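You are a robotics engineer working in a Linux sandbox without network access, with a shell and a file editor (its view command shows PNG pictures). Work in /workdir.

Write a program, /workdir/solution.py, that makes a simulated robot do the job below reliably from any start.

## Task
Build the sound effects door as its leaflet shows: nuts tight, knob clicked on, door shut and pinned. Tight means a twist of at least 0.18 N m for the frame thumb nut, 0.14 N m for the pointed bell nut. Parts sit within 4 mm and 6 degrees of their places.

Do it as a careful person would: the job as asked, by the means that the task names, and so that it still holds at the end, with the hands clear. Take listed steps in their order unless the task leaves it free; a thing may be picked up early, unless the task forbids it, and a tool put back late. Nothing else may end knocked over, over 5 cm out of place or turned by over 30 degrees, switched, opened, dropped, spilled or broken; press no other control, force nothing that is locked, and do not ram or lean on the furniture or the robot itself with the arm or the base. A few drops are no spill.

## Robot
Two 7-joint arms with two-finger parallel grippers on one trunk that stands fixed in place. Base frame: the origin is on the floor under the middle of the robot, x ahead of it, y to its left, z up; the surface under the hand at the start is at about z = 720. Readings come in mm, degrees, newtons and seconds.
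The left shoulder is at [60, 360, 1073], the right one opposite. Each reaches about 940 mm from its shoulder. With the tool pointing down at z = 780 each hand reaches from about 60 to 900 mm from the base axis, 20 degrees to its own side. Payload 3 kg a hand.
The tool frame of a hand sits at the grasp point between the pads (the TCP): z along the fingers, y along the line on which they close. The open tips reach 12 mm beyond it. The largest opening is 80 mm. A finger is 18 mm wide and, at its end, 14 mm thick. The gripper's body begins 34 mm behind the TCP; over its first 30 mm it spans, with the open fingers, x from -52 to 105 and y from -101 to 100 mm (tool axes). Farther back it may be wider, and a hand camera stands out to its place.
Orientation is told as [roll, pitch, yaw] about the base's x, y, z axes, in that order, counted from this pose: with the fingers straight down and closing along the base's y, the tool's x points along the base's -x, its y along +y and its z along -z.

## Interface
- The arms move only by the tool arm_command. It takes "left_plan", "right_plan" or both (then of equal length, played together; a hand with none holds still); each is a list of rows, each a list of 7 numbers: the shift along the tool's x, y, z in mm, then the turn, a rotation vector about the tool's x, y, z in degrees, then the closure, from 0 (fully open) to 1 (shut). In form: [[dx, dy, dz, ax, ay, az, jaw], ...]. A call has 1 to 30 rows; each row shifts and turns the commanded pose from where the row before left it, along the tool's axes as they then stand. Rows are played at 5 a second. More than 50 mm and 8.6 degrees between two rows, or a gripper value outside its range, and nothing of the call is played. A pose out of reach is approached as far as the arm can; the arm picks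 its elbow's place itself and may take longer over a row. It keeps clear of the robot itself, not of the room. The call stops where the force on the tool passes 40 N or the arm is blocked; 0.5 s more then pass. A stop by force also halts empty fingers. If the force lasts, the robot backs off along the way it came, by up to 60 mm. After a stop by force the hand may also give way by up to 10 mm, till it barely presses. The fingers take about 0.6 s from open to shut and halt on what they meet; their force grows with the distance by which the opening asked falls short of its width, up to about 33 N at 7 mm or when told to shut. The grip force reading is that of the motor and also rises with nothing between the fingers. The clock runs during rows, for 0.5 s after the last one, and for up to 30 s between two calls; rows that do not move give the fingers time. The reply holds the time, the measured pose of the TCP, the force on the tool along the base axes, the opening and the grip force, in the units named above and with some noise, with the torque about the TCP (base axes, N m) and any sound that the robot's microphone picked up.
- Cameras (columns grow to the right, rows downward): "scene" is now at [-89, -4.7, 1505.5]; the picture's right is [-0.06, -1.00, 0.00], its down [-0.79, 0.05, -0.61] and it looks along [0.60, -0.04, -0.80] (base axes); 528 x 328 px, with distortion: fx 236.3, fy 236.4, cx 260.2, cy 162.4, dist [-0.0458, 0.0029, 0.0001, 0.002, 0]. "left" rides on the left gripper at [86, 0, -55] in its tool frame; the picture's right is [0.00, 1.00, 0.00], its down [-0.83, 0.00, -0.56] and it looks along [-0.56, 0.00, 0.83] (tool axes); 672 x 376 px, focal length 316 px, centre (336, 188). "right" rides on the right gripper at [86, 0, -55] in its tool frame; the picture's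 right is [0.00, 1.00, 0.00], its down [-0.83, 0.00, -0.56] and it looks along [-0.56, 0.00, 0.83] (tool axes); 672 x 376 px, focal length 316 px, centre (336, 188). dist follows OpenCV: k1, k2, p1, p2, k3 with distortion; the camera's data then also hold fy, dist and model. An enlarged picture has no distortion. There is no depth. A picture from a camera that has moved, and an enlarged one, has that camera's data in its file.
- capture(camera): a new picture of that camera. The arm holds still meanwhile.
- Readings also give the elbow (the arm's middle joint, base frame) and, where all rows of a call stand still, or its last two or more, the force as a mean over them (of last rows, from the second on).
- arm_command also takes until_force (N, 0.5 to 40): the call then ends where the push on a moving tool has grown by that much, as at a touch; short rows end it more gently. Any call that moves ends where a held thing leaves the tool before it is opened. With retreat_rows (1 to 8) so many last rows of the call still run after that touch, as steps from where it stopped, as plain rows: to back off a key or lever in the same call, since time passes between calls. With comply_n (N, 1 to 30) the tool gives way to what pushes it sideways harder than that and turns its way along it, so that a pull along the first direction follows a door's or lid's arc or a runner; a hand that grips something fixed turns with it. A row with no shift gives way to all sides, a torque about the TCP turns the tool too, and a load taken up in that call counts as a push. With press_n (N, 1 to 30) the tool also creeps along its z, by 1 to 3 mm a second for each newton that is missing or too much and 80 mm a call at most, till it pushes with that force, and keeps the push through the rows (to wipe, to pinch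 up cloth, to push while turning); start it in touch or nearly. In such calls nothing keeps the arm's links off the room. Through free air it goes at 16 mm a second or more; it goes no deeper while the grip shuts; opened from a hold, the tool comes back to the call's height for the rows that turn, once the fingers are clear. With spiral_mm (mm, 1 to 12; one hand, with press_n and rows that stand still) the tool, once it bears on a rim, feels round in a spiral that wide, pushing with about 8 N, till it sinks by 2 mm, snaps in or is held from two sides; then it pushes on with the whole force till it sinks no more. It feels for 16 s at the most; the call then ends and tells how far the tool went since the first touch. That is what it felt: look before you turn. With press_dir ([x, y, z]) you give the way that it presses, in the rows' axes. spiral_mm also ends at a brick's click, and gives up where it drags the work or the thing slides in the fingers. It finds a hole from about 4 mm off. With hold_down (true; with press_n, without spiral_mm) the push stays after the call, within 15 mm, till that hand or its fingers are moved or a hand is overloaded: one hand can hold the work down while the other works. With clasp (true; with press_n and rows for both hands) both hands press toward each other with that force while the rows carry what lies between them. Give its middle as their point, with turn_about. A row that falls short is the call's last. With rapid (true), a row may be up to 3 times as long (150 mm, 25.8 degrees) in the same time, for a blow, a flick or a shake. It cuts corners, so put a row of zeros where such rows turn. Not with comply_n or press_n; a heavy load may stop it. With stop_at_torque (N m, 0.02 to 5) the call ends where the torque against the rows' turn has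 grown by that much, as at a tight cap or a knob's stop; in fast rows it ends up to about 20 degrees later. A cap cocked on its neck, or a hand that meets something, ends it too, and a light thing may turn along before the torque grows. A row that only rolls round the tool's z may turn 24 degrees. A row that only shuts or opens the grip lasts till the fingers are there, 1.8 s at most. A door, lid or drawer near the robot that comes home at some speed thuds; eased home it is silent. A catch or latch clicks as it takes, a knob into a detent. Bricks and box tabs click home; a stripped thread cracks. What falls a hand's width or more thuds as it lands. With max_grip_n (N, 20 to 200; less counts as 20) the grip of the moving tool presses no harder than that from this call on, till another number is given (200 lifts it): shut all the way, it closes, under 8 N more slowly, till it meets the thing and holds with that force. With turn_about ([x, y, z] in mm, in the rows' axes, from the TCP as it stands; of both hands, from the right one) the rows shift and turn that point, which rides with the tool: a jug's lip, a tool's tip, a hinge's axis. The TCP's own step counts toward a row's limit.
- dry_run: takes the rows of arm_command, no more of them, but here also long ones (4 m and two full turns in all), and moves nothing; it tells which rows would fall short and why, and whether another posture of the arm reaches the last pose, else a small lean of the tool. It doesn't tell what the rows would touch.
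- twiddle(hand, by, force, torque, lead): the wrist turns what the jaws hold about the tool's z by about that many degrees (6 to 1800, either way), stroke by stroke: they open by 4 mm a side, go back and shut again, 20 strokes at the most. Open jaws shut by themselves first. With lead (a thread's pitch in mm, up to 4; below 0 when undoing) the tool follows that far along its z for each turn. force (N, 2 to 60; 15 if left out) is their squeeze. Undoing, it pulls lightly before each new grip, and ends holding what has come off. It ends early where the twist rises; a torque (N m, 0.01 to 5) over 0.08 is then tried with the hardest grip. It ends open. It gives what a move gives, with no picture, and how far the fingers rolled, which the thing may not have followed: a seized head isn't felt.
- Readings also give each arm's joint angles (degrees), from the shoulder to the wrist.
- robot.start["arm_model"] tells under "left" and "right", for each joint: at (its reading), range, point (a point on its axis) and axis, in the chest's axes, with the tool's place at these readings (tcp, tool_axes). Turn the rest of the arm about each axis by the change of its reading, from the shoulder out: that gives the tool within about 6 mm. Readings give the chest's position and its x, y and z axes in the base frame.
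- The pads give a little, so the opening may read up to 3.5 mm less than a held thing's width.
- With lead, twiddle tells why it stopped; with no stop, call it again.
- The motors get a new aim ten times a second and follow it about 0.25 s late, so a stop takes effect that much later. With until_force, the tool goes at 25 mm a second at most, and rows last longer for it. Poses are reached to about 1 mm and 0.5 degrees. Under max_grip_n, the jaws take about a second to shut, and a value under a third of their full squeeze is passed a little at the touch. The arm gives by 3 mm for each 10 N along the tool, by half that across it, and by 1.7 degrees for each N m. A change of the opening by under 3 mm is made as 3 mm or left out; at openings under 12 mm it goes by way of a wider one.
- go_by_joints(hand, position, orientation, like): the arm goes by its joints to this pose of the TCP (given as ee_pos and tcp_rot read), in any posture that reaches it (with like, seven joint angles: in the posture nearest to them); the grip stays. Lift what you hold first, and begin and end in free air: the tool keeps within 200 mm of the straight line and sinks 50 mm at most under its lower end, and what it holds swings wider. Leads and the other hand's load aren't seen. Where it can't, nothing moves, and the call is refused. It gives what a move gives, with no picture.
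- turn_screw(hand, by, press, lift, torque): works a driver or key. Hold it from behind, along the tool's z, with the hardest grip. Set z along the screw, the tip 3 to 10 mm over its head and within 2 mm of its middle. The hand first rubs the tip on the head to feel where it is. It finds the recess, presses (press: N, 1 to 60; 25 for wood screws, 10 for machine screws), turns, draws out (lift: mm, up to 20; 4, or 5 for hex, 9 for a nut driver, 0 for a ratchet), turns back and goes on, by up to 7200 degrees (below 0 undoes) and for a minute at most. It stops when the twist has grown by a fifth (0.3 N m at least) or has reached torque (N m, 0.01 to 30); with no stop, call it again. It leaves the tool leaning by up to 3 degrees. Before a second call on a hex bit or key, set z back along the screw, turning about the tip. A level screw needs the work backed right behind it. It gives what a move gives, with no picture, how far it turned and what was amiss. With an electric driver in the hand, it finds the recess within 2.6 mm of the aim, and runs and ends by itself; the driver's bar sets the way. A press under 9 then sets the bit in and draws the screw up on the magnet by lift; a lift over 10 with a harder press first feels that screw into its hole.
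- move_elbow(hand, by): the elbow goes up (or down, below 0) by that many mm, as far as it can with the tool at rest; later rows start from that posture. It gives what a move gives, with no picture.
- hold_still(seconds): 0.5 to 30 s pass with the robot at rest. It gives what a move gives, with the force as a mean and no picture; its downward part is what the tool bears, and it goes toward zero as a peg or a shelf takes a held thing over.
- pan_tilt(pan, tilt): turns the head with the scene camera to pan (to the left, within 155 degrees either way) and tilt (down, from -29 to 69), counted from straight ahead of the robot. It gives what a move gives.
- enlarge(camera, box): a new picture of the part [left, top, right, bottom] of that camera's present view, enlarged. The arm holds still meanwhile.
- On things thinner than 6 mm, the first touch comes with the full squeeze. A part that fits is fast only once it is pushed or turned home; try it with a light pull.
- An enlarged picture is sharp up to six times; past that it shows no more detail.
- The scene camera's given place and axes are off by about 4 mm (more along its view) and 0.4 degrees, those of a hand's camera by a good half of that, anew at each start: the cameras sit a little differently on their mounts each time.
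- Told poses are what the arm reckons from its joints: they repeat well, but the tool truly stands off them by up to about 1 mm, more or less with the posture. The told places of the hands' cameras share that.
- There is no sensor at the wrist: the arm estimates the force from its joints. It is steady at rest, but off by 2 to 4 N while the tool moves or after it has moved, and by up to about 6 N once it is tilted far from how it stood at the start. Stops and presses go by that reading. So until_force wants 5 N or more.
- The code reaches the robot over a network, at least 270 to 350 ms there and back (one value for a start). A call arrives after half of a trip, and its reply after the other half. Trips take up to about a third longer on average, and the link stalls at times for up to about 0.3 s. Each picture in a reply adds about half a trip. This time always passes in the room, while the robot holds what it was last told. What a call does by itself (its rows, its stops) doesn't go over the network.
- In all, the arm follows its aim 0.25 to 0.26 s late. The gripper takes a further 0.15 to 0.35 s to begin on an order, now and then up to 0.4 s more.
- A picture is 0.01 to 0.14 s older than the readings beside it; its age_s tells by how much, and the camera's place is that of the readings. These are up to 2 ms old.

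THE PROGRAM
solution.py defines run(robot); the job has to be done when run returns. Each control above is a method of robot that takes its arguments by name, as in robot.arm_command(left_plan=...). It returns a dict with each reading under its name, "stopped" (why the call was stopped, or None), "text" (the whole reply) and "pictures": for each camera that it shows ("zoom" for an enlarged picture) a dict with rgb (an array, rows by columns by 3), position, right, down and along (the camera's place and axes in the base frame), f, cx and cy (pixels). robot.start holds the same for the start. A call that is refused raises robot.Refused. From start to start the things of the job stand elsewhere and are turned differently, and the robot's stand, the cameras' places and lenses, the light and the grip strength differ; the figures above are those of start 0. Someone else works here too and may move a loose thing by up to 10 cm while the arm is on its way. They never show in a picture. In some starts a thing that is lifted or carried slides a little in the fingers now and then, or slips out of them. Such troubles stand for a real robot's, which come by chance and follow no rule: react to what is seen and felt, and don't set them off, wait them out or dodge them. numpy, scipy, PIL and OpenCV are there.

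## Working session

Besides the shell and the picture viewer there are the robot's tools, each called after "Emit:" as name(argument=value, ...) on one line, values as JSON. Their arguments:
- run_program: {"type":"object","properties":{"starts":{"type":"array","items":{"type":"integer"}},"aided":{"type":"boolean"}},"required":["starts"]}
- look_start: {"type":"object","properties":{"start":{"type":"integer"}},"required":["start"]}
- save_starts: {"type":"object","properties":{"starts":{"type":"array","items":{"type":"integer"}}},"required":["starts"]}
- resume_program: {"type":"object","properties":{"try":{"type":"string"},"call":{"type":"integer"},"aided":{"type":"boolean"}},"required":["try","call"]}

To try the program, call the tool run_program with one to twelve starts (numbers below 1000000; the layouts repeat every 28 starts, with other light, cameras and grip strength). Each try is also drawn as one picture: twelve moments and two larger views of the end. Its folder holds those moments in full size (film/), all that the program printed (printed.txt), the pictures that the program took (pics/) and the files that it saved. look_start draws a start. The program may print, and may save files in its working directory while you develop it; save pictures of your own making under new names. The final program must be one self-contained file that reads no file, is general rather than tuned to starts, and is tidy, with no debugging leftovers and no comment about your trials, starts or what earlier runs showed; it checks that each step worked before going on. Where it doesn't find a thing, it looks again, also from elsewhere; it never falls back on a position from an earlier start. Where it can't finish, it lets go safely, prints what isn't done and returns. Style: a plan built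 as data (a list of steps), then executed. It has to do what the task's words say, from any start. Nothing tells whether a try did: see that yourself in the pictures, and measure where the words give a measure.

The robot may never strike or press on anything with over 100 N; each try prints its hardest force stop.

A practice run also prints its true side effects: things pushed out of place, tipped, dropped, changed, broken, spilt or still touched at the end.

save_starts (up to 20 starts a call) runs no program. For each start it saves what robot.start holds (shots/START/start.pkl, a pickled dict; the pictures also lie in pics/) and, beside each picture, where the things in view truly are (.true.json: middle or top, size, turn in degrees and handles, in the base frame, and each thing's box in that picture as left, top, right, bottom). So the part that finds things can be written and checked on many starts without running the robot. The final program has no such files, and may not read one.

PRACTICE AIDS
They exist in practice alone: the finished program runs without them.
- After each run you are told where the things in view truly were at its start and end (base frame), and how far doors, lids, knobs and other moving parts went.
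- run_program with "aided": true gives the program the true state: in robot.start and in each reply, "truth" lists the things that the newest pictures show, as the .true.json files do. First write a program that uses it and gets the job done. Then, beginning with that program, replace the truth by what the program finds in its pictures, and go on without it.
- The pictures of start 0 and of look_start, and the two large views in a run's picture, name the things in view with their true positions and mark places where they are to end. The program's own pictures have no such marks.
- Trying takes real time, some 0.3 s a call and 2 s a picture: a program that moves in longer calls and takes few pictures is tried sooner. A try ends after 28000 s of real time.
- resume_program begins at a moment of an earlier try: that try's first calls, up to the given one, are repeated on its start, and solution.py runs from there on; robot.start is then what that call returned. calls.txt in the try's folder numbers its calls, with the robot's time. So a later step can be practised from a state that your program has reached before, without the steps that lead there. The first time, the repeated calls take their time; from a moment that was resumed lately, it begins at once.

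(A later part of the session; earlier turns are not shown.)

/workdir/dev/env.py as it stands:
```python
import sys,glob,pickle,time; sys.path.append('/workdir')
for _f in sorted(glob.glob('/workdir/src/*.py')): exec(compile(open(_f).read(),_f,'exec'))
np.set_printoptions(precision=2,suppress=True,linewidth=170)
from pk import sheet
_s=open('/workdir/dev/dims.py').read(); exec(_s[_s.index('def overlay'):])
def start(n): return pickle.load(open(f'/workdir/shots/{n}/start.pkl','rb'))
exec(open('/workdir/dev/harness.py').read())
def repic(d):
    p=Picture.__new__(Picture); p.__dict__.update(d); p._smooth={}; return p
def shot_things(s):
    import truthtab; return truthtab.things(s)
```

```bash
cd /workdir && cat src/30_parts* src/20_shapes*
```

```text
# ---------------------------------------------------------------- the kit

SOCKET_X, SOCKET_Y = 70.0, 16.1
PLINTH_HEIGHT, POST_HEIGHT, TENON_LENGTH, STUD_TOP = 40.0, 165.2, 32.0, 195.2
PINTLE = np.array([6.0, -22.5, 23.8])
KNUCKLE = np.array([-63.3, -14.55, 20.15])
HINGE_SPACING = 94.35
LATCH_EYE = np.array([-4.0, -27.9, 96.15])
HASP_EYE = np.array([66.35, -19.95, 101.5])
SPINDLE = shift(30.8, -7.85, 58.15) @ turn(X, 90)
DOOR_BACK = 13.85
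DOOR_HEIGHT, LINTEL_HEIGHT, PILLAR_TOP, BELL_STUD_TOP = 157.0, 17.8, 39.3, 53.0
PIN_SHANK, PIN_LENGTH = 26.1, 42.0
DOME_SEAT, DOME_HEIGHT = 23.0, 18.4
LEAFLET_PAGE = shift(0, -94.2, 0) @ turn(X, -28.8)


def plinth_shape():
    shape = Shape().box((-115, -62.5, -38), (115, 62.5, 0), 1.4).outline((-45.1, -52.05, 0.5), (45.1, -21.9, 0.5))
    for x in (-SOCKET_X, SOCKET_X):
        shape.outline((x - 10, SOCKET_Y - 10, 0), (x + 10, SOCKET_Y + 10, 0))
    return shape


def post_shape():
    shape = Shape().box((-14, -14, 0), (14, 14, POST_HEIGHT), 1.0)
    shape.box((-9.9, -9.9, -TENON_LENGTH), (9.9, 9.9, 1), 1.0)
    return shape.lathe([(2.9, POST_HEIGHT), (2.9, STUD_TOP - 1.5), (1.7, STUD_TOP)])


def hinge_post_shape():
    shape = post_shape()
    for low, tip in ((0, 20.2), (HINGE_SPACING, 15.2)):
        at = shift(PINTLE + low * Z)
        shape.box((-13, 7.15, -17), (6.9, 8.5, -0.9), at=at).box((-5.8, -4.9, -6.75), (5.8, 8.5, 0), 0.5, at)
        shape.lathe([(2.5, 0), (2.5, tip - 2), (1.3, tip)], at)
    return shape


def latch_post_shape():
    shape = post_shape().box((-23.1, -0.8, 3.8), (-13, 7, 161.4), 0.7).box((-13, -15, 74.3), (6.8, -14, 96.1))
    at = shift(LATCH_EYE)
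    return shape.lathe([(7.75, -8.1), (7.75, 0)], at).ring(4.7, 0, at=at)


def door_shape():
    shape = Shape().box((-52.6, -6, 0), (52.6, 6, DOOR_HEIGHT), 0.7)
    for low in (0, HINGE_SPACING):
        at = shift(KNUCKLE + low * Z)
        shape.lathe([(6.2, 0), (6.2, 11)], at).ring(3.4, 11, at=at).box((13.3, 6.55, 0.8), (44.1, 9, 11.6), at=at)
    at = shift(HASP_EYE)
    shape.lathe([(7.8, -7), (7.8, 0)], at).ring(4.6, 0, at=at).box((26.7, -8, 92), (52, -5, 103.5))
    return shape.lathe([(11, -2.8), (11, 0)], SPINDLE).lathe([(2.75, 0), (2.75, 8.3), (1.75, 9.3)], SPINDLE)


def lintel_shape():
    shape = Shape().box((-98, -14, 0), (98, 14, LINTEL_HEIGHT))
    for x in (-SOCKET_X, SOCKET_X):
        shape.ring(3.8, LINTEL_HEIGHT, at=shift(x, 0, 0))
    shape.lathe([(6.8, LINTEL_HEIGHT), (6.8, PILLAR_TOP - 1), (5.8, PILLAR_TOP)])
    return shape.lathe([(3, PILLAR_TOP), (3, BELL_STUD_TOP - 1.5), (2, BELL_STUD_TOP)]).ring(2, BELL_STUD_TOP)


def dome_shape():
    shape = Shape().lathe([(25, 0), (25, 9.2), (21.1, 14.8), (11.9, 18.4)]).ring(25, 9.2, (1, 0), (0.8, 0.6))
    return shape.ring(11.9, 18.4).ring(3.1, 18.4, crease=2.0)


def rest_shape():
    shape = Shape().box((-40, -30, 0), (40, 30, 7.2), 0.7)
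    return shape.box((-40, -16.6, 7), (40, -6.85, 23.6), 0.7).box((-40, 6.85, 7), (40, 16.6, 23.6), 0.7)


def leaflet_shape():
    shape = Shape().box((-210, 0, 0), (210, 2, 300), at=LEAFLET_PAGE).box((65, -0.1, 12), (190, 0, 81), at=LEAFLET_PAGE)
    return shape.box((-200, 0, 0), (200, 2, 262), at=shift(0, 94, 0) @ turn(X, 10), edges=False)


SHAPES = {
    "plinth": plinth_shape(),
    "hinge post": hinge_post_shape(),
    "latch post": latch_post_shape(),
    "door": door_shape(),
    "lintel": lintel_shape(),
    "thumb nut": Shape().lathe([(7.7, 0), (7.7, 4.2)]).lathe([(12.9, 4.2), (12.9, 15)]).ring(3.05, 15),
    "bell nut": Shape().lathe([(10.75, 0), (10.75, 14.2), (6.7, 20.4), (0.9, 23.5)]),
    "dome": dome_shape(),
    "knob": Shape().lathe([(7.9, 0), (7.9, 12)]).lathe([(10, 12), (13.45, 13.7), (13.45, 22.5), (12.9, 23.8),
                                                        (8.2, 26.5)]),
    "pin": Shape().lathe([(1.4, 0), (2.95, 4), (2.95, PIN_SHANK)]).lathe([(6.87, PIN_SHANK), (6.87, 40.7),
                                                                          (5.6, PIN_LENGTH)]),
    "door rest": rest_shape(),
    "pin block": Shape().box((-18, -18, 0), (18, 18, 30), 1.0).outline((-3.3, -3.3, 30), (3.3, 3.3, 30)),
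    "leaflet": leaflet_shape(),
}
ROUND = ("thumb nut", "bell nut", "dome", "knob", "pin")


def resting(kind, up):
    """A part's pose over the spot of the table on which it rests with this direction up."""
    turned, edges = align(up, Z), SHAPES[kind].edges
    points = apply(turned, np.vstack([edges[:, :3] + edges[:, 12:13] * edges[:, i:i + 3] for i in (6, 9)]))
    low, high = points.min(axis=0), points.max(axis=0)
    return shift(-(low[0] + high[0]) / 2, -(low[1] + high[1]) / 2, -low[2]) @ turned


def on_table(x, y, yaw):
    return shift(x, y, TABLE_Z) @ turn(Z, yaw)


STABLE_UPS = {  # the directions that can point up as a part lies on a level top, the usual one first
    "hinge post": (-Y, X, -X, (0.69, 0.72, 0)),
    "latch post": (-Y, -X, (0.93, 0.36, 0), (0, 0.98, 0.21)),
    "door": (-Y, (0.05, 1, 0)),
    "lintel": (Z, Y, (0.34, 0, -0.94)),
    "thumb nut": (Z, -Z, X),
    "bell nut": (Z, X, (0.84, 0, -0.55)),
    "dome": (Z, -Z),
    "knob": (Z, -Z, X, (0.93, 0, 0.38)),
    "pin": (X, -Z),
}
RESTS = {kind: [resting(kind, up) for up in ups] for kind, ups in STABLE_UPS.items()}
LAID_OUT = ({kind: RESTS.get(kind, [np.eye(4)])[0] for kind in SHAPES}
            | {"plinth": shift(0, 0, PLINTH_HEIGHT), "door": shift(0, 0, 8)})


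class Thing:
    """A part of the kit, or something that stands beside it."""

    def __init__(self, name, kind):
        self.name, self.kind, self.shape = name, kind, SHAPES[kind]
        self.skin = skin(self.shape.solids, 10.0 if kind == "leaflet" else 4.0)
        self.size, self.centre = np.ptp(self.skin, axis=0).max(), self.skin.mean(axis=0)
        spins = 12 if kind in ROUND else {"lintel": 2, "pin block": 4}.get(kind, 1)
        self.symmetries = np.array([turn(Z, 360 * i / spins) for i in range(spins)])
        self.pose, self.rest = None, LAID_OUT[kind]
        self.last_seen = None
        self.fitted_by = None   # the step in which it was put in its place
        self.handy = False      # whether it lies where it can well be fitted from
        self.fast = False       # whether it has been clicked on or turned tight
        self.in_doubt = False   # whether it has to be set down and looked at anew
        self.faint = False      # whether it was once missed although it lay where it was thought to

    def body(self):
        """Some points within its painted body."""
        if self.kind == "leaflet":
            page = itertools.product(range(-200, 201, 40), [0], range(8, 190, 30))
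            return apply(LEAFLET_PAGE, [(x, y, z) for x, y, z in page if x < 50 or z > 90])
        cores = [(at, np.maximum(half - 1.5, 0.1), is_round) for at, half, is_round in self.shape.solids if half[0] > 5]
        return np.random.default_rng(0).permutation(skin(cores, 3.0))[:60]

    def surround(self, rest):
        """Points round it at which the table shows as it rests on a spot."""
        if self.kind == "leaflet":
            beside = [(x, 0, z) for x in (-222, 222) for z in range(20, 150, 30)]
            return apply(LEAFLET_PAGE, beside + [(x, 0, -12) for x in range(-200, 201, 30)])
        outward = np.array([heading(side) for side in range(0, 360, 15)])
        outline = apply(rest, self.skin) * (1, 1, 0)
        rim = outline[np.argmax(outline @ outward.T, axis=0)] + 8 * outward
        lengths = np.r_[0, np.cumsum(np.linalg.norm(np.roll(rim, -1, axis=0) - rim, axis=1))]
        evenly = np.linspace(0, lengths[-1], 25)[:-1]
        return np.transpose([np.interp(evenly, lengths, [*axis, axis[0]]) for axis in rim.T])

    def lose(self):
        self.last_seen, self.pose, self.fitted_by = self.middle(), None, None
        self.handy = self.in_doubt = False

    def spot(self):
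        """The spot of the table on which it rests."""
        ground = self.pose @ inv(self.rest)
        return on_table(*ground[:2, 3], azimuth(ground[:3, 0]))

    def rest_as_it_is(self):
        """Takes it to be loose, and to rest in its present pose on whatever is under it."""
        if self.kind in ROUND:
            self.pose = self.pose @ turn(Z, azimuth(self.pose[2]))
        self.fitted_by, self.rest = None, inv(on_table(*self.middle()[:2], 0)) @ self.pose

    def spin(self, symmetry):
        """Counts its axes anew; it stays as it is."""
        self.pose, self.rest = self.pose @ symmetry, self.rest @ symmetry

    def yaws(self, rest, step):
        """The turns about the vertical that make a difference to it as it rests."""
        if abs(rest[2, 2]) < 0.99:
            return np.arange(0, 360, step)
        return np.arange(0, 360 / len(self.symmetries), 90 if self.kind in ROUND else step)

    @property
    def firm(self):
        """Whether it stays where it is when a part falls against it."""
        return self.kind not in RESTS or bool(self.fitted_by)

    def solids(self):
        return self.shape.placed(self.pose)

    def points(self):
        return apply(self.pose, self.skin)

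    def middle(self):
        return apply(self.pose, self.centre)


# ---------------------------------------------------------------- shapes


class Shape:
    """A rigid thing made of boxes, turned bodies and flat outlines.

    An edge sample holds its point, its tangent, the normals of the two faces that
    meet there, the radius by which it is rounded and whether it shows as a crease.
    A solid holds its pose, its half size and whether it is round about its z.
    """

    PITCH = 0.8

    def __init__(self):
        self.edges = np.zeros((0, 14))
        self.cones = []
        self.solids = []

    def _add(self, points, tangents, normal1, normal2, rounding, crease):
        columns = [points, tangents, normal1, normal2, [rounding, crease]]
        rows = [np.broadcast_to(c, (len(points), np.shape(c)[-1])) for c in columns]
        self.edges = np.vstack([self.edges, np.hstack(rows)])

    def line(self, a, b, normal1, normal2, rounding=0.0, crease=1.0):
        length = np.linalg.norm(b - a)
        if length > 2.0:
            along = np.arange(0.8, length - 0.7, self.PITCH)[:, None]
            self._add(a + along * unit(b - a), unit(b - a), normal1, normal2, rounding, crease)
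        return self

    def box(self, low, high, rounding=0.0, at=np.eye(4), edges=True):
        low, high = np.array(low, float), np.array(high, float)
        pose, half = at @ shift((low + high) / 2), (high - low) / 2
        self.solids.append((pose, half, False))
        axes, inner = pose[:3, :3].T, half - rounding
        for i, s, t in itertools.product(range(3 if edges else 0), (-1, 1), (-1, 1)):
            j, k = (i + 1) % 3, (i + 2) % 3
            middle = pose[:3, 3] + s * inner[j] * axes[j] + t * inner[k] * axes[k]
            self.line(middle - inner[i] * axes[i], middle + inner[i] * axes[i],
                      s * axes[j], t * axes[k], rounding, 0.4 if rounding else 1.0)
        return self

    def outline(self, low, high):
        """A flat rectangle that faces up or to the front."""
        low, high = np.array(low, float), np.array(high, float)
        normal = Z if low[2] == high[2] else -Y
        across = (high - low) * X
        corners = [low, low + across, high, high - across]
        for a, b in zip(corners, corners[1:] + corners[:1]):
            self.line(a, b, normal, normal)
        return self

    def ring(self, radius, height, normal1=(0, 1), normal2=(0, 1), at=np.eye(4), crease=1.0):
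        """A circle round the z of at; the normals are given as (outward, upward)."""
        angles = np.linspace(0, 2 * np.pi, int(2 * np.pi * radius / self.PITCH) + 6, endpoint=False)
        out = np.c_[np.cos(angles), np.sin(angles), 0 * angles] @ at[:3, :3].T
        axis = at[:3, 2]
        self._add(at[:3, 3] + radius * out + height * axis, np.cross(axis, out),
                  normal1[0] * out + normal1[1] * axis, normal2[0] * out + normal2[1] * axis, 0.0, crease)
        return self

    def lathe(self, profile, at=np.eye(4)):
        """A turned body; its profile of (radius, height) runs from the bottom up."""
        profile = np.array(profile, float)
        steps = np.diff(profile, axis=0)
        normals = [(0, -1), *unit(np.c_[steps[:, 1], -steps[:, 0]]), (0, 1)]
        for (radius, height), below, above in zip(profile, normals, normals[1:]):
            self.ring(radius, height, below, above, at, float(angle_between(below, above) > 55))
        for a, b, normal in zip(profile, profile[1:], normals[1:]):
            if b[1] - a[1] > 0.4:
                self.cones.append((at, a, b, normal))
                radius = (a[0] + b[0]) / 2
                half = np.array([radius, radius, (b[1] - a[1]) / 2])
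                self.solids.append((at @ shift(0, 0, (a[1] + b[1]) / 2), half, True))
        return self

    def contour(self, eye):
        """Points, tangents, outward directions and weights of the edges that face the eye."""
        point, tangent, normal1, normal2 = (self.edges[:, i:i + 3] for i in (0, 3, 6, 9))
        sight = unit(eye - point)
        facing1, facing2 = dot(normal1, sight), dot(normal2, sight)
        crease = (facing1 > 0) & (facing2 > 0)
        across = unit(np.cross(tangent, sight))
        across *= np.where(dot(across, normal1 + normal2) < 0, -1, 1)[:, None]
        point = point + self.edges[:, 12:13] * np.where(crease[:, None], unit(normal1 + normal2), across)
        weight = np.where(crease, self.edges[:, 13], 1.0) * (np.maximum(facing1, facing2) > 0.05)
        weight = weight * (np.abs(dot(tangent, sight)) < 0.97)
        found = [np.c_[point, tangent, weight][weight > 0]]
        for at, a, b, normal in self.cones:
            local = apply(inv(at), eye)
            cosine = (normal @ a - normal[1] * local[2]) / max(normal[0] * np.hypot(*local[:2]), 1e-9)
            length = np.linalg.norm(b - a)
            if abs(cosine) < 0.97 and length > 1.5:
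                along = np.arange(0.5, length - 0.4, self.PITCH)[:, None] / length
                for side in (-1, 1):
                    out = heading(azimuth(local) + side * np.degrees(np.arccos(cosine)))
                    ends = apply(at, [a[0] * out + a[1] * Z, b[0] * out + b[1] * Z])
                    run = ends[1] - ends[0]
                    found.append(np.c_[ends[0] + along * run, along * 0 + unit(run), along * 0 + 1])
        found = np.vstack(found)
        return found[:, :3], found[:, 3:6], found[:, 6]

    def placed(self, pose):
        return [(pose @ at, half, is_round) for at, half, is_round in self.solids]


def skin(solids, spacing=5.0):
    """Points all over the surfaces of some solids."""
    found = [np.zeros((0, 3))]
    for pose, half, is_round in solids:
        ticks = [np.linspace(-h, h, int(2 * h / spacing) + 2) for h in half]
        grid = np.stack(np.meshgrid(*ticks), axis=-1).reshape(-1, 3)
        grid = grid[np.any(np.abs(grid) >= half - 1e-6, axis=1)]
        if is_round:
            grid[:, :2] = unit(grid[:, :2]) * np.abs(grid[:, :2]).max(axis=1, keepdims=True)
        found.append(apply(pose, grid))
    return np.vstack(found)


def distance_to(local, half, is_round):
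    """The distance of points, given in a solid's own axes, from that solid (below 0 inside)."""
    over = np.abs(local) - half
    if is_round:
        over = np.stack([np.hypot(local[..., 0], local[..., 1]) - half[0], over[..., 2]], axis=-1)
    return np.linalg.norm(np.maximum(over, 0), axis=-1) + np.minimum(over.max(axis=-1), 0)


def hidden(points, eye, solids, grown=-0.45):
    """Which points a solid hides from the eye."""
    blocked = np.zeros(len(points), bool)
    rays = points - eye
    lengths = np.linalg.norm(rays, axis=1)
    for pose, half, is_round in solids:
        half = np.maximum(half + grown, 0.05)
        to_solid = pose[:3, 3] - eye
        near = np.flatnonzero(to_solid @ to_solid - (rays @ to_solid / lengths) ** 2 < half @ half)
        if not len(near):
            continue
        origin, ray = apply(inv(pose), eye), rays[near] @ pose[:3, :3] + 1e-9
        first, second = (-half - origin) / ray, (half - origin) / ray
        enter, leave = np.minimum(first, second), np.maximum(first, second)
        if is_round:
            a, b = dot(ray[:, :2], ray[:, :2]), ray[:, :2] @ origin[:2]
            square = b * b - a * (origin[:2] @ origin[:2] - half[0] ** 2)
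            root = np.sqrt(np.maximum(square, 0))
            enter[:, :2], leave[:, :2] = ((-b - root) / a)[:, None], ((-b + root) / a)[:, None]
        enter, leave = enter.max(axis=1), leave.min(axis=1)
        blocked[near] |= (enter < leave) & (enter > 0) & (enter < 1)
    return blocked
```

```bash
cd /workdir && cat dev/harness.py | head -120; cat dev/peek.py; cat dev/pop.py; ls runs | tail -30
```

```text
# ======== development harness
import resource, pickle, time, zlib, base64, os, traceback, builtins
np.set_printoptions(precision=2,suppress=True,linewidth=170)
RESUME=None
LOG=[]; HEAD=[]
def log(*a):
    LOG.append(' '.join(map(str,a)))
    if LIVE: open('log.txt','a').write(LOG[-1]+'\n')
LIVE=[]
def head(*a): log(*a); HEAD.append(' '.join(map(str,a)))
class Logged:
    def __init__(s,robot,n=0):
        s._r=robot; s.start=robot.start; s.Refused=robot.Refused; s.log=[]; s.n=n; s.truth={}; s.clock=0; s.note(robot.start)
    def note(s,r):
        s.clock=r.get('clock',s.clock)
        if r.get('truth'): s.last_truth=r['truth']
        for t in r.get('truth') or []:
            k=t['name']
            if k=='frame thumb nut':
                s.nuts=[q for q in getattr(s,'nuts',[]) if np.linalg.norm(np.subtract(q['centre'],t['centre']))>20]+[t]
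            s.truth[k]=t
    def __getattr__(s,n):
        if n in('nuts','last_truth'): raise AttributeError(n)
        def f(**kw):
            s.n+=1
            try: r=getattr(s._r,n)(**kw)
            except s._r.Refused as e:
                head(f'  [{s.n}] REFUSED {n}: {e}'); raise
            s.log.append((s.n,n,kw,{k:v for k,v in r.items() if k not in('pictures',)})); s.note(r)
            extra=[l for l in r.get('text','').split('\n') if not l.startswith(('left_','right_','clock','chest','head pan','stops so far','left joints allow','right joints allow'))]
            if n not in('capture','enlarge') and (extra or r.get('stopped') or 'until_force' in kw):
                h='left' if 'left_plan' in kw or kw.get('hand')=='left' else 'right'
                if extra or r.get('stopped') or np.linalg.norm(r[h+'_ft_force'])>5: log(f'  [{s.n}] {n} {h} F={r[h+"_ft_force"]} z={r[h+"_ee_pos"][2]} w={r[h+"_grip_width"]} stopped={(r.get("stopped") or "").replace("the force on the tool changed by as much as until_force asks","TOUCH")[:110]}',*[e for e in extra if str(r.get('stopped')) not in e])
            return r
        return f
TRUE={'door plinth':'plinth','hinge post':'hinge post','latch post':'latch post','small door':'door','lintel':'lintel','bell dome':'dome','locking pin':'pin','china door knob':'knob','frame thumb nut':'nut','pointed bell nut':'bell nut','slotted door rest':'door rest','door leaflet':'leaflet','pin block':'pin block'}
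def true_poses(things):
    out={}
    for t in things:
        n=TRUE.get(t['name'])
        if n is None: continue
        x,y,z=t['centre']; T=shift(x,y,720)@turn(Z,t['yaw'])
        if n=='nut': n='second nut' if 'first nut' in out else 'first nut'
        if n=='door': T=T@shift(-2.2,11,0)
        if n=='pin': T=T@turn(Z,90)
        out[n]=T@LAID_OUT['thumb nut' if n.endswith('t nut') or n.endswith('d nut') else n]
    return out
def hull_bare(cell):
    from scipy.spatial import Delaunay
    D=Delaunay(np.vstack([t.points()[::10,:2] for t in cell.known()]))
    cell.table=Table.__new__(Table); cell.table.clutter=np.zeros((0,3)); cell.table.margin=lambda p:np.where(D.find_simplex(p[...,:2])>=0,100,0)
def wtxt(w): return '>'.join(f'{s.arm.side[0]}{s.grip.tilt:.0f}'+(f'@{s.grip.tool[2,3]:.0f}' if s.grip.tool[2,3]>40 or s.grip.tool[2,3]<0 else '') for s in (w.stands if w.meetings else w.stands[:1]))+f' {w.cost:.1f}'
THING_KEYS=('shape','skin','symmetries','fitted_by','body')
def get_state(c):
    return dict(things={n:({k:v for k,v in t.__dict__.items() if k not in THING_KEYS},t.fitted_by and PLAN.index(t.fitted_by)) for n,t in c.things.items()},
                arms=[(a.jaw,a.lens,a.load and a.load.name,a.in_hand,a.grip and a.grip.tool) for a in c.arms],
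                readings={k:v for k,v in c.readings.items() if k not in('pictures','truth','text')},n=c.robot.n,
                table=c.table and (c.table.clutter,c.table.margins),
                extra={k:v for k,v in c.__dict__.items() if k not in('robot','readings','arms','things','table','done')},ndone=len(c.done))
def set_state(c,S):
    for n,(d,k) in S['things'].items(): c[n].__dict__.update(d); c[n].fitted_by=None if k is None else PLAN[k]
    for a,(j,l,n,h,g) in zip(c.arms,S['arms']):
        a.jaw,a.lens,a.load,a.in_hand=j,l,n and c[n],h
        if n: a.grip=min(grips_for(c[n].kind),key=lambda q:np.abs(q.tool-g).sum())
    if S['table']:
        t=c.table=Table.__new__(Table); t.clutter,t.margins=S['table']
        x,y=np.indices(t.CELLS)*t.CELL+t.CORNER[:,None,None]; t.grid=np.dstack([x,y,0*x+TABLE_Z])
    c.__dict__.update(S.get('extra',{})); c.done=PLAN[:S.get('ndone',0)]
def pack(p):
    d={k:v for k,v in p.__dict__.items() if k not in('_smooth','rgb') and not k.startswith('_')}; d['jpg']=cv2.imencode('.jpg',np.uint8(p.rgb),[1,97,cv2.IMWRITE_JPEG_SAMPLING_FACTOR,cv2.IMWRITE_JPEG_SAMPLING_FACTOR_444])[1]; return d
def unpack(d):
    p=Picture.__new__(Picture); p.__dict__.update(d); p.rgb=cv2.imdecode(d['jpg'],1); p._smooth={}; return p
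def fmt(d): return '['+' '.join('%.1f'%x for x in d)+']'
EXAMS=[]; MEAS=[]; STATES={}; FINDS=[]; CELL=[]
def wrap(owner,name):
    def deco(f):
        old=owner[name] if isinstance(owner,dict) else getattr(owner,name)
        new=lambda *a,**k:f(old,*a,**k)
        owner.__setitem__(name,new) if isinstance(owner,dict) else setattr(owner,name,new)
    return deco
def truth_of(c,name):
    k={v:k for k,v in TRUE.items()}.get(name)
    ts=[c.robot.truth[k]] if k in c.robot.truth else getattr(c.robot,'nuts',[])[-2:] if not k else []
    return ' '.join(f"{t['centre']} yaw {t['yaw']} tilt {t.get('tilt')}" for t in ts)
def instrument():
    g=globals(); last={}; packed={}
    @wrap(Cell,'attempt')
    def _(old,c,*a,**k):
        r=old(c,*a,**k); last['all'].append(r[1]); return r
    @wrap(Cell,'measure')
    def _(old,c,pictures,things,*a,**k):
        S=get_state(c); before=[t.pose for t in things]; hb=[c.holder(t) and c.holder(t).in_hand for t in things]; last['all']=[]
        r=old(c,pictures,things,*a,**k); sh=max(last['all'],key=sum)
        MEAS.append(dict(state=S,after=get_state(c),pictures=[pack(p) for p in pictures],things=[t.name for t in things],shares=sh))
        msg=[]
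        for t,b,h,s in zip(things,before,hb,sh):
            d=twist(c.holder(t).in_hand@inv(h)) if h is not None else twist(inv(b)@t.pose)
            if t is things[0] or s<.7 or np.abs(d).max()>1.5 and t.name in('plinth','door'):
                msg.append(f'{t.name}{"*" if h is not None else ""} {s:.2f}'+(' '+fmt(d) if np.abs(d).max()>.95 else ''))
        log(f'  [{c.robot.n}] m{len(MEAS)-1} {pictures[0].camera[0]}{len(pictures)}',' | '.join(msg),'UNSEEN' if r else '')
        return r
    @wrap(g,'sightings')
    def _(old,c,search,t,rests,middle,radius,lean=0):
        S=get_state(c); r=old(c,search,t,rests,middle,radius,lean); p=search.picture
        if not hasattr(p,'_packed'): p._packed=pack(p)
        FINDS.append(dict(state=S,pic=p._packed,lens=p.lens,thing=t.name,rests=rests,middle=middle,radius=radius,lean=lean,found=r[:4],truth=getattr(c.robot,'last_truth',None)))
        o=[s for s,P,_ in r if P is not None and r[0][1] is not None and (gap(P,r[0][1])[0]>10 or t.kind in('plinth','door','pin') and angle_between(P[:3,0]+P[:3,2],r[0][1][:3,0]+r[0][1][:3,2])>20)]
        if radius!=130 or r[0][1] is not None and np.linalg.norm(apply(r[0][1],t.centre)-t.middle())>8: log(f'  [{c.robot.n}] f{len(FINDS)-1} {p.camera} {t.name} {r[0][0]:.2f}/{max(o,default=0):.2f}',r[0][1] is not None and fmt(apply(r[0][1],t.skin).mean(axis=0)),truth_of(c,t.name))
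        return r
    @wrap(g,'fetch')
    def _(old,c,part,way): log(f'  fetch {part.name} {wtxt(way)}'); return old(c,part,way)
    @wrap(Arm,'travel')
    def _(old,a,goal,*x,**k):
        old(a,goal,*x,**k); cl=a.cell.room().clearance(a.link_solids(a.joints),60)[0]
        if cl<25: log('  links clear',cl.round(),'dev',(a.joints-goal).round())
    @wrap(Fitting,'enter')
    def _(old,f,*a):
        r=old(f,*a); log('  height %.1f'%f.height()); return r
import numpy as np
def run(robot):
    s=robot.start
    print({k:s[k] for k in s if k.endswith(('ee_pos','tcp_rot','ft_force','ft_torque','grip_width')) or k in('stopped','heard')})
    r=robot.capture(camera='scene')
    print([(t['name'][:9],t['yaw'],t['centre'],t.get('tilt')) for t in r['truth'] if 'post' in t['name'] or 'plinth' in t['name']])
    robot.capture(camera='left'); robot.capture(camera='right')
import numpy as np
FORCE=15; OFF=2.0; N=60
def run(robot):
    def st():
        r=robot.capture(camera='scene'); T={t['name']:t for t in r['truth']}
        return np.subtract(T['bell dome']['centre'],T['pointed bell nut']['centre'])[:2],T['bell dome']['yaw'],np.array(T['pointed bell nut']['centre'])
    rng=np.random.default_rng(1); r=robot.start; out=[]
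    for i in range(N):
        d,y,c=st(); out.append(f'{d[0]:.0f},{d[1]:.0f}/{y:.0f}')
        if np.hypot(*d)>3: print('POP at',i); break
        a=np.radians(r['right_tcp_rot'][2]); ex=-np.array([np.cos(a),np.sin(a)]); ey=np.array([-np.sin(a),np.cos(a)])
        m=c[:2]-np.array(r['right_ee_pos'][:2])+ey*OFF*(-1)**i
        robot.arm_command(right_plan=[[float(m@ex),float(m@ey),0,0,0,0,1-33/80]])
        r=robot.twiddle(hand='right',by=12,force=FORCE,torque=.196); out[-1]+=f"s{r['strokes']:.0f}"
    print(*out, r['clock']-robot.start['clock'])
040_start165
040_start166
040_start167
040_start168
040_start169
040_start170
040_start171
040_start172
040_start173
040_start174
040_start175
041_start175
042_start175
043_start175
044_start175
045_start175
046_start175
047_start175
048_start175
049_start175
050_start174
051_start174
052_start174
053_start175
054_start175
055_start175
056_start175
057_start175
058_start169
059_start169
```

```bash
cd /workdir && sed -n 170,186p runs/040_start169/calls.txt | cut -c1-200; cat src/50_kinematics.py | sed -n 1,125p
```

```text
170 485.9 s arm_command
171 488.3 s arm_command
172 488.7 s capture
173 489.2 s enlarge
174 497.1 s arm_command
175 501.7 s arm_command
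176 502.1 s capture
177 502.7 s enlarge
178 505.2 s arm_command
179 507.5 s arm_command
180 514.4 s arm_command
181 515.4 s arm_command
182 518.9 s arm_command
183 520.7 s arm_command
184 521.1 s capture
185 526.0 s arm_command
186 533.8 s arm_command


# ---------------------------------------------------------------- the arms' build

LINKS = [turn(X, tilt) @ shift(out, 0, up) for out, up, tilt in (
    (0, 0, 0), (0, 0, -90), (0, 316, 90), (82.5, 0, 90), (-82.5, 384, -90), (0, 0, 90), (88, 0, 90))]
FLANGE_TO_TOOL = shift(0, 0, 207) @ turn(Z, 180)
EASY_POSTURE = np.array([0.0, 0, 0, -110, 0, 130, 0])
LENS = shift(85.63, 0, -54.55) @ turn(Y, -34.1) @ turn(Z, 90)
HAND_VIEW = np.array([1.0, 0.56])
PAD_MIDDLE = 3.5
MOST_STRAIN = 4.0
BERTH = 15.0


def slab(low, high, at=np.eye(4)):
    return Shape().box(low, high, at=at, edges=False).solids[0]


def rod(a, b, radius):
    a, b = np.array(a, float), np.array(b, float)
    return shift((a + b) / 2) @ align(Z, b - a), np.array([radius, radius, np.linalg.norm(b - a) / 2]), True


def arm_solids(mirror):
    """The solids of the right arm, or of its mirror image, each with the link that carries it."""
    return [
        (2, rod((0, 0, -316), (0, 0, 0), 65)),
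        (3, rod((0, 0, -80), (0, 0, 80), 70)),
        (4, rod((0, 0, -384), (0, 0, -200), 60)),
        (4, slab((-52, -69, -230), (52, 69, 0), shift(0, 59 * mirror, 0))),
        (4, rod((0, -10 * mirror, 0), (0, 128 * mirror, 0), 53)),
        (5, rod((0, 0, -48 * mirror), (0, 0, 20 * mirror), 50)),
        (5, slab((0, -48, -42), (88, 50, 42))),
        (6, rod((0, 0, -85), (0, 0, 30), 46)),
    ]


PALM_SOLIDS = [
    slab((-21, -103, -100), (21, 103, -34)),
    slab((-32, -32, -102), (32, 32, -85)),
    slab((-53, -18, -82), (-28, 18, -44)),
    slab((-14, -16, -15), (14, 16, 15), shift(94, 0, -66) @ turn(Y, -34)),
    rod((30, 0, -92), (90, 0, -66), 8),
    slab((-32, -92, -152), (32, 92, -100)),
    rod((0, 0, -200), (0, 0, -108), 46),
]
FINGER_SOLIDS = [
    slab((-8.8, 0, -5.5), (8.8, 14.5, 12)),
    slab((-9.6, 8, -16), (9.6, 21, -5.5)),
    slab((-10.5, 13, -34), (10.5, 26, -16)),
]
FINGER_EDGES = [
    ((-8.75, 1.5, -5.65), (-8.75, 7, -5.65)), ((8.75, 1.5, -5.55), (8.75, 8, -5.55)),
    ((8.75, 9.8, -5), (8.75, 9.8, 9)), ((8.75, 14.7, -5), (8.75, 14.6, 9)), ((6.5, 2, 11.6), (6.5, 13, 11.6)),
    ((8.75, 16.05, -6), (10.5, 24.35, -21)), ((-8.75, 7.95, -6), (-10.5, 17.1, -21)),
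]


def open_fingers():
    """The edges of the wide open fingers that the hand's own camera sees."""
    shape, facing = Shape(), unit(X - Z)
    for ends, side in itertools.product(FINGER_EDGES, (1, -1)):
        shape.line(*(np.add(ends, 40 * Y) * (1, side, 1)), facing, facing)
    return shape


def hand_solids(tools, openings):
    """The solids of a hand, each with its poses for many tool poses."""
    spread = np.tile(np.eye(4), (len(tools), 1, 1))
    spread[:, 1, 3] = np.divide(openings, 2)
    fingers = [tools @ side @ spread for side in (np.eye(4), turn(Z, 180))]
    return carry(tools, PALM_SOLIDS) + [solid for finger in fingers for solid in carry(finger, FINGER_SOLIDS)]


@functools.cache
def shut_fingers():
    """Points on the shut fingers, in the tool's frame."""
    return skin(single(hand_solids(np.eye(4)[None], 0))[len(PALM_SOLIDS):], 3.0)


def carry(poses, solids):
    return [(poses @ at, half, is_round) for at, half, is_round in solids]


def single(solids):
    """Solids that were given with many poses, in the first of these."""
    return [(poses[0], half, is_round) for poses, half, is_round in solids]


def every(solids):
    return [(pose, half, is_round) for poses, half, is_round in solids for pose in poses]


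class Kinematics:
    """One arm's joints. Angles are counted alike for both arms, whose readings mirror each other."""

    def __init__(self, side, start):
        model = start["arm_model"][side]
        mirror = 1 if side == "right" else -1
        self.signs, self.zeros = np.array([mirror, 1, mirror, -1, mirror, -1, mirror]), 180.0 * np.eye(7)[5]
        self.links = arm_solids(mirror)
        self.shoulder = np.add(start["chest position"], model["point"][0])
        self.low, self.high = np.sort(self.from_reading(np.array(model["range"]).T), axis=0)

    def from_reading(self, angles):
        return self.signs * np.asarray(angles) + self.zeros

    def to_reading(self, joints):
        return (joints - self.zeros) * self.signs

    def frames(self, joints):
        """The poses of the seven links and of the tool, for many postures at once."""
        angles = np.radians(joints)
        spins = np.zeros(angles.shape + (4, 4)) + np.eye(4)
        spins[..., 0, 0] = spins[..., 1, 1] = np.cos(angles)
        spins[..., 1, 0], spins[..., 0, 1] = np.sin(angles), -np.sin(angles)
        poses = [shift(self.shoulder)]
        for i, link in enumerate(LINKS):
            poses.append(poses[-1] @ link @ spins[..., i, :, :])
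        return np.stack(poses[1:] + [poses[-1] @ FLANGE_TO_TOOL], axis=-3)

    def tool(self, joints):
        return self.frames(joints)[..., 7, :, :]
```

```bash
cd /workdir && sed -n 120,200p dev/harness.py; cat dev/lib.py | head -40; cat dev/resume.py; ls runs/*/dev.pkl | tail -70 | tr '\n' ' '
```

```text
        r=old(f,*a); log('  height %.1f'%f.height()); return r
    @wrap(g,'persist')
    def _(old,c,action,st):
        label=action.__name__.split('_')[0]+' '+st.part
        if RESUME and label in RESUME_DONE and action is not bring_within_reach: return
        if RESUME and action is bring_within_reach and 'fit '+st.part in RESUME_DONE: return
        mark(c,label); first=[RESUME and RESUME_STATE.pop('recover',0)]
        def act(c,st):
            if first.pop() if first else 0: raise Trouble('resumed')
            return action(c,st)
        old(c,act,st); DONE.append(label)
        if action is fit_part: log('  seat error',fmt(twist(inv(st.seat(c))@c[st.part].pose)),truth_of(c,st.part))
    @wrap(g,'recover')
    def _(old,c,*a,**k):
        mark(c,f'recover {c.robot.n}'); return old(c,*a,**k)
    @wrap(g,'find_kit')
    def _(old,c):
        CELL.append(c)
        if RESUME: set_state(c,RESUME_STATE); c.done=[]; g['choose_ajar']=lambda c:0; return
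        old(c); log('lenses',*[fmt(twist(inv(LENS)@a.lens)) for a in c.arms],fmt(twist(c.scene_lens)),'clutter',len(c.table.clutter))
    @wrap(g,'weigh')
    def _(old,c,t,pose,rest,pictures,searches):
        r=old(c,t,pose,rest,pictures,searches); last.setdefault('cases',[]).append(r); last['pics']=pictures; return r
    @wrap(g,'examine')
    def _(old,c,t,pose):
        last['cases']=[]; last['pics']=[]; S=get_state(c); t0=time.process_time(); r=old(c,t,pose); cs=best_first(last['cases'])
        EXAMS.append(dict(state=S,after=get_state(c),thing=t.name,pose=pose,pictures=[pack(p) for p in last['pics']],cases=cs,truth=getattr(c.robot,'last_truth',None)))
        desc=lambda q:f"{q[0]:.2f} {'free' if q[2] is None else 'rest'} {fmt(apply(q[1],t.centre))} up {q[1][2,:3].round(2)}"
        rival=[q for q in cs if abs(q[1][2,2]-cs[0][1][2,2])>.3 or t.kind not in ROUND+('lintel',) and gap(q[1],cs[0][1])[1]>15]
        log(f'  [{c.robot.n}] x{len(EXAMS)-1} EXAMINE {t.name}',*map(desc,cs[:1]),'| rival',*map(desc,rival[:1]),'| true',truth_of(c,t.name),'%.0fs'%(time.process_time()-t0)); return r
    g['print']=lambda *a:head(f'[{CELL[0].robot.n}]',*a)
DONE=[]; HOOKS=[]
def mark(c,label):
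    STATES[label]={**get_state(c),'done':list(DONE)}
    if not label.startswith('bring'): log(f'== {label} call {c.robot.n} t={c.robot.clock:.0f} cpu={time.process_time():.0f} mem={resource.getrusage(0).ru_maxrss//1000}')
real_run=run
def run(robot):
    global RESUME_STATE,RESUME_DONE
    LIVE.append(1); instrument(); r=Logged(robot); [h(robot) for h in HOOKS]
    if RESUME:
        S=RESUME_STATE=pickle.loads(zlib.decompress(base64.b64decode(RESUME))); RESUME_DONE=S['done']; DONE.extend(S['done']); r.n=S['n']
        r.start={**S['readings'],**robot.start,'arm_model':S['readings']['arm_model'],'pictures':{'scene':S['scene']}}
    try: real_run(r)
    except Exception: head(traceback.format_exc(-3))
    finally:
        if CELL: mark(CELL[0],'end')
        sc=dict(r.start['pictures']['scene']); sc['rgb']=np.zeros_like(sc['rgb'])
        pickle.dump(dict(meas=MEAS,states=STATES,log=r.log,finds=FINDS,exams=EXAMS,scene=sc),open('dev.pkl','wb'))
        open('log.txt','w').write('\n'.join(LOG)+'\n'); builtins.print('\n'.join(h[:150] for h in HEAD[-6:]))
exec(open('/workdir/dev/env.py').read())
class Fake:
    def __init__(s): s.start=start(0); s.n=0
def load(run):
    return pickle.load(open(sorted(glob.glob(f'/workdir/runs/{run}*'))[0]+'/dev.pkl','rb'))
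def cell_at(S):
    f=Fake(); f.start={**f.start,**S['readings']}; c=Cell(f); set_state(c,S); return c
def pics_of(m):
    P=[unpack(d) for d in m['pictures']]
    for a in P:
        for b in P:
            if np.allclose(a.stance,b.stance): a.stance=b.stance
    return P
def draw(im,p,c,names,col):
    solids=[s for t in c.known() for s in t.solids()]+p.blockers
    for n in names:
        t=c[n]
        if t.pose is None: continue
        pts,_,w=t.shape.contour(apply(inv(t.pose),p.eye[:3,3])); pts=apply(t.pose,pts)
        pts=pts[~hidden(pts,p.eye[:3,3],solids)]
        for u,v in p.project(pts)[::2]:
            if 0<=u<im.shape[1]-1 and 0<=v<im.shape[0]-1: im[int(round(v)),int(round(u))]=col
def show(D,ids,out='v/a.png',cols=2,scale=1,only=None):
    I={}
    for i in ids:
        m=D['meas'][i]; a,b=cell_at(m['state']),cell_at(m['after'])
        for k,d in enumerate(m['pictures']):
            if only and k not in only: continue
            p=unpack(d); im=p.rgb.copy(); draw(im,p,a,m['things'],(255,0,0)); draw(im,p,b,m['things'],(0,255,0)); I[f'm{i}.{k} {p.camera}']=dict(rgb=im)
    sheet(I,list(I),out,cols,True,scale)
def plot(c,extra=(),out='v/a.png',marks=()):
    sets=[(c.room().points[:-1],(0,0,0))]+[(skin(every(a.solids(j)),14),col) for a,j,col in extra]+list(marks)
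    im=np.full((520,1200,3),255,np.uint8); k=.42
    if c.table and hasattr(c.table,'margins'): sets.append((c.table.grid[np.abs(c.table.margins-60)<3],(0,200,200)))
    for P,col in sets:
        for u,v in((330-k*P[:,1],510-k*P[:,0]),(700+k*P[:,0],510-k*(P[:,2]-600))):
            ok=(u>0)&(u<1199)&(v>0)&(v<519); im[v[ok].astype(int),u[ok].astype(int)]=col
    cv2.imwrite(out,im)
B,G,Rd=(255,0,0),(0,160,0),(0,0,255)
def refind(D,i):
import sys,pickle,zlib,base64,glob
d=glob.glob(f'/workdir/runs/{sys.argv[1]}*')[0]; D=pickle.load(open(d+'/dev.pkl','rb')); S=D['states'][sys.argv[2]]; S['scene']=D['scene']
if sys.argv[2].startswith('recover'): print('NOTE: resumes at the action; recover is forced'); S['recover']=True
open('/workdir/solution.py','a').write(f'\nRESUME={base64.b64encode(zlib.compress(pickle.dumps(S)))!r}\n'); print(d.split('/')[-1],'call',S['n'])
runs/029_start19/dev.pkl runs/029_start20/dev.pkl runs/029_start21/dev.pkl runs/029_start23/dev.pkl runs/029_start24/dev.pkl runs/029_start25/dev.pkl runs/030_start1/dev.pkl runs/030_start12/dev.pkl runs/030_start15/dev.pkl runs/030_start16/dev.pkl runs/030_start17/dev.pkl runs/030_start19/dev.pkl runs/030_start21/dev.pkl runs/030_start22/dev.pkl runs/030_start26/dev.pkl runs/030_start27/dev.pkl runs/031_start12/dev.pkl runs/031_start15/dev.pkl runs/031_start16/dev.pkl runs/031_start19/dev.pkl runs/031_start21/dev.pkl runs/031_start22/dev.pkl runs/031_start25/dev.pkl runs/031_start26/dev.pkl runs/031_start27/dev.pkl runs/032_start62/dev.pkl runs/032_start64/dev.pkl runs/033_start84/dev.pkl runs/033_start86/dev.pkl runs/033_start87/dev.pkl runs/033_start88/dev.pkl runs/033_start89/dev.pkl runs/033_start91/dev.pkl runs/033_start93/dev.pkl runs/033_start94/dev.pkl runs/033_start95/dev.pkl runs/033_start97/dev.pkl runs/034_start117/dev.pkl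 runs/034_start121/dev.pkl runs/034_start123/dev.pkl runs/034_start57/dev.pkl runs/034_start68/dev.pkl runs/034_start70/dev.pkl runs/034_start73/dev.pkl runs/034_start74/dev.pkl runs/034_start78/dev.pkl runs/034_start79/dev.pkl runs/035_start140/dev.pkl runs/035_start141/dev.pkl runs/035_start142/dev.pkl runs/035_start143/dev.pkl runs/035_start144/dev.pkl runs/035_start145/dev.pkl runs/035_start146/dev.pkl runs/035_start147/dev.pkl runs/035_start148/dev.pkl runs/035_start149/dev.pkl runs/035_start150/dev.pkl runs/035_start151/dev.pkl runs/036_start152/dev.pkl runs/036_start153/dev.pkl runs/036_start154/dev.pkl runs/036_start155/dev.pkl runs/036_start157/dev.pkl runs/036_start158/dev.pkl runs/036_start159/dev.pkl runs/036_start160/dev.pkl runs/036_start161/dev.pkl runs/036_start162/dev.pkl runs/036_start163/dev.pkl 
```

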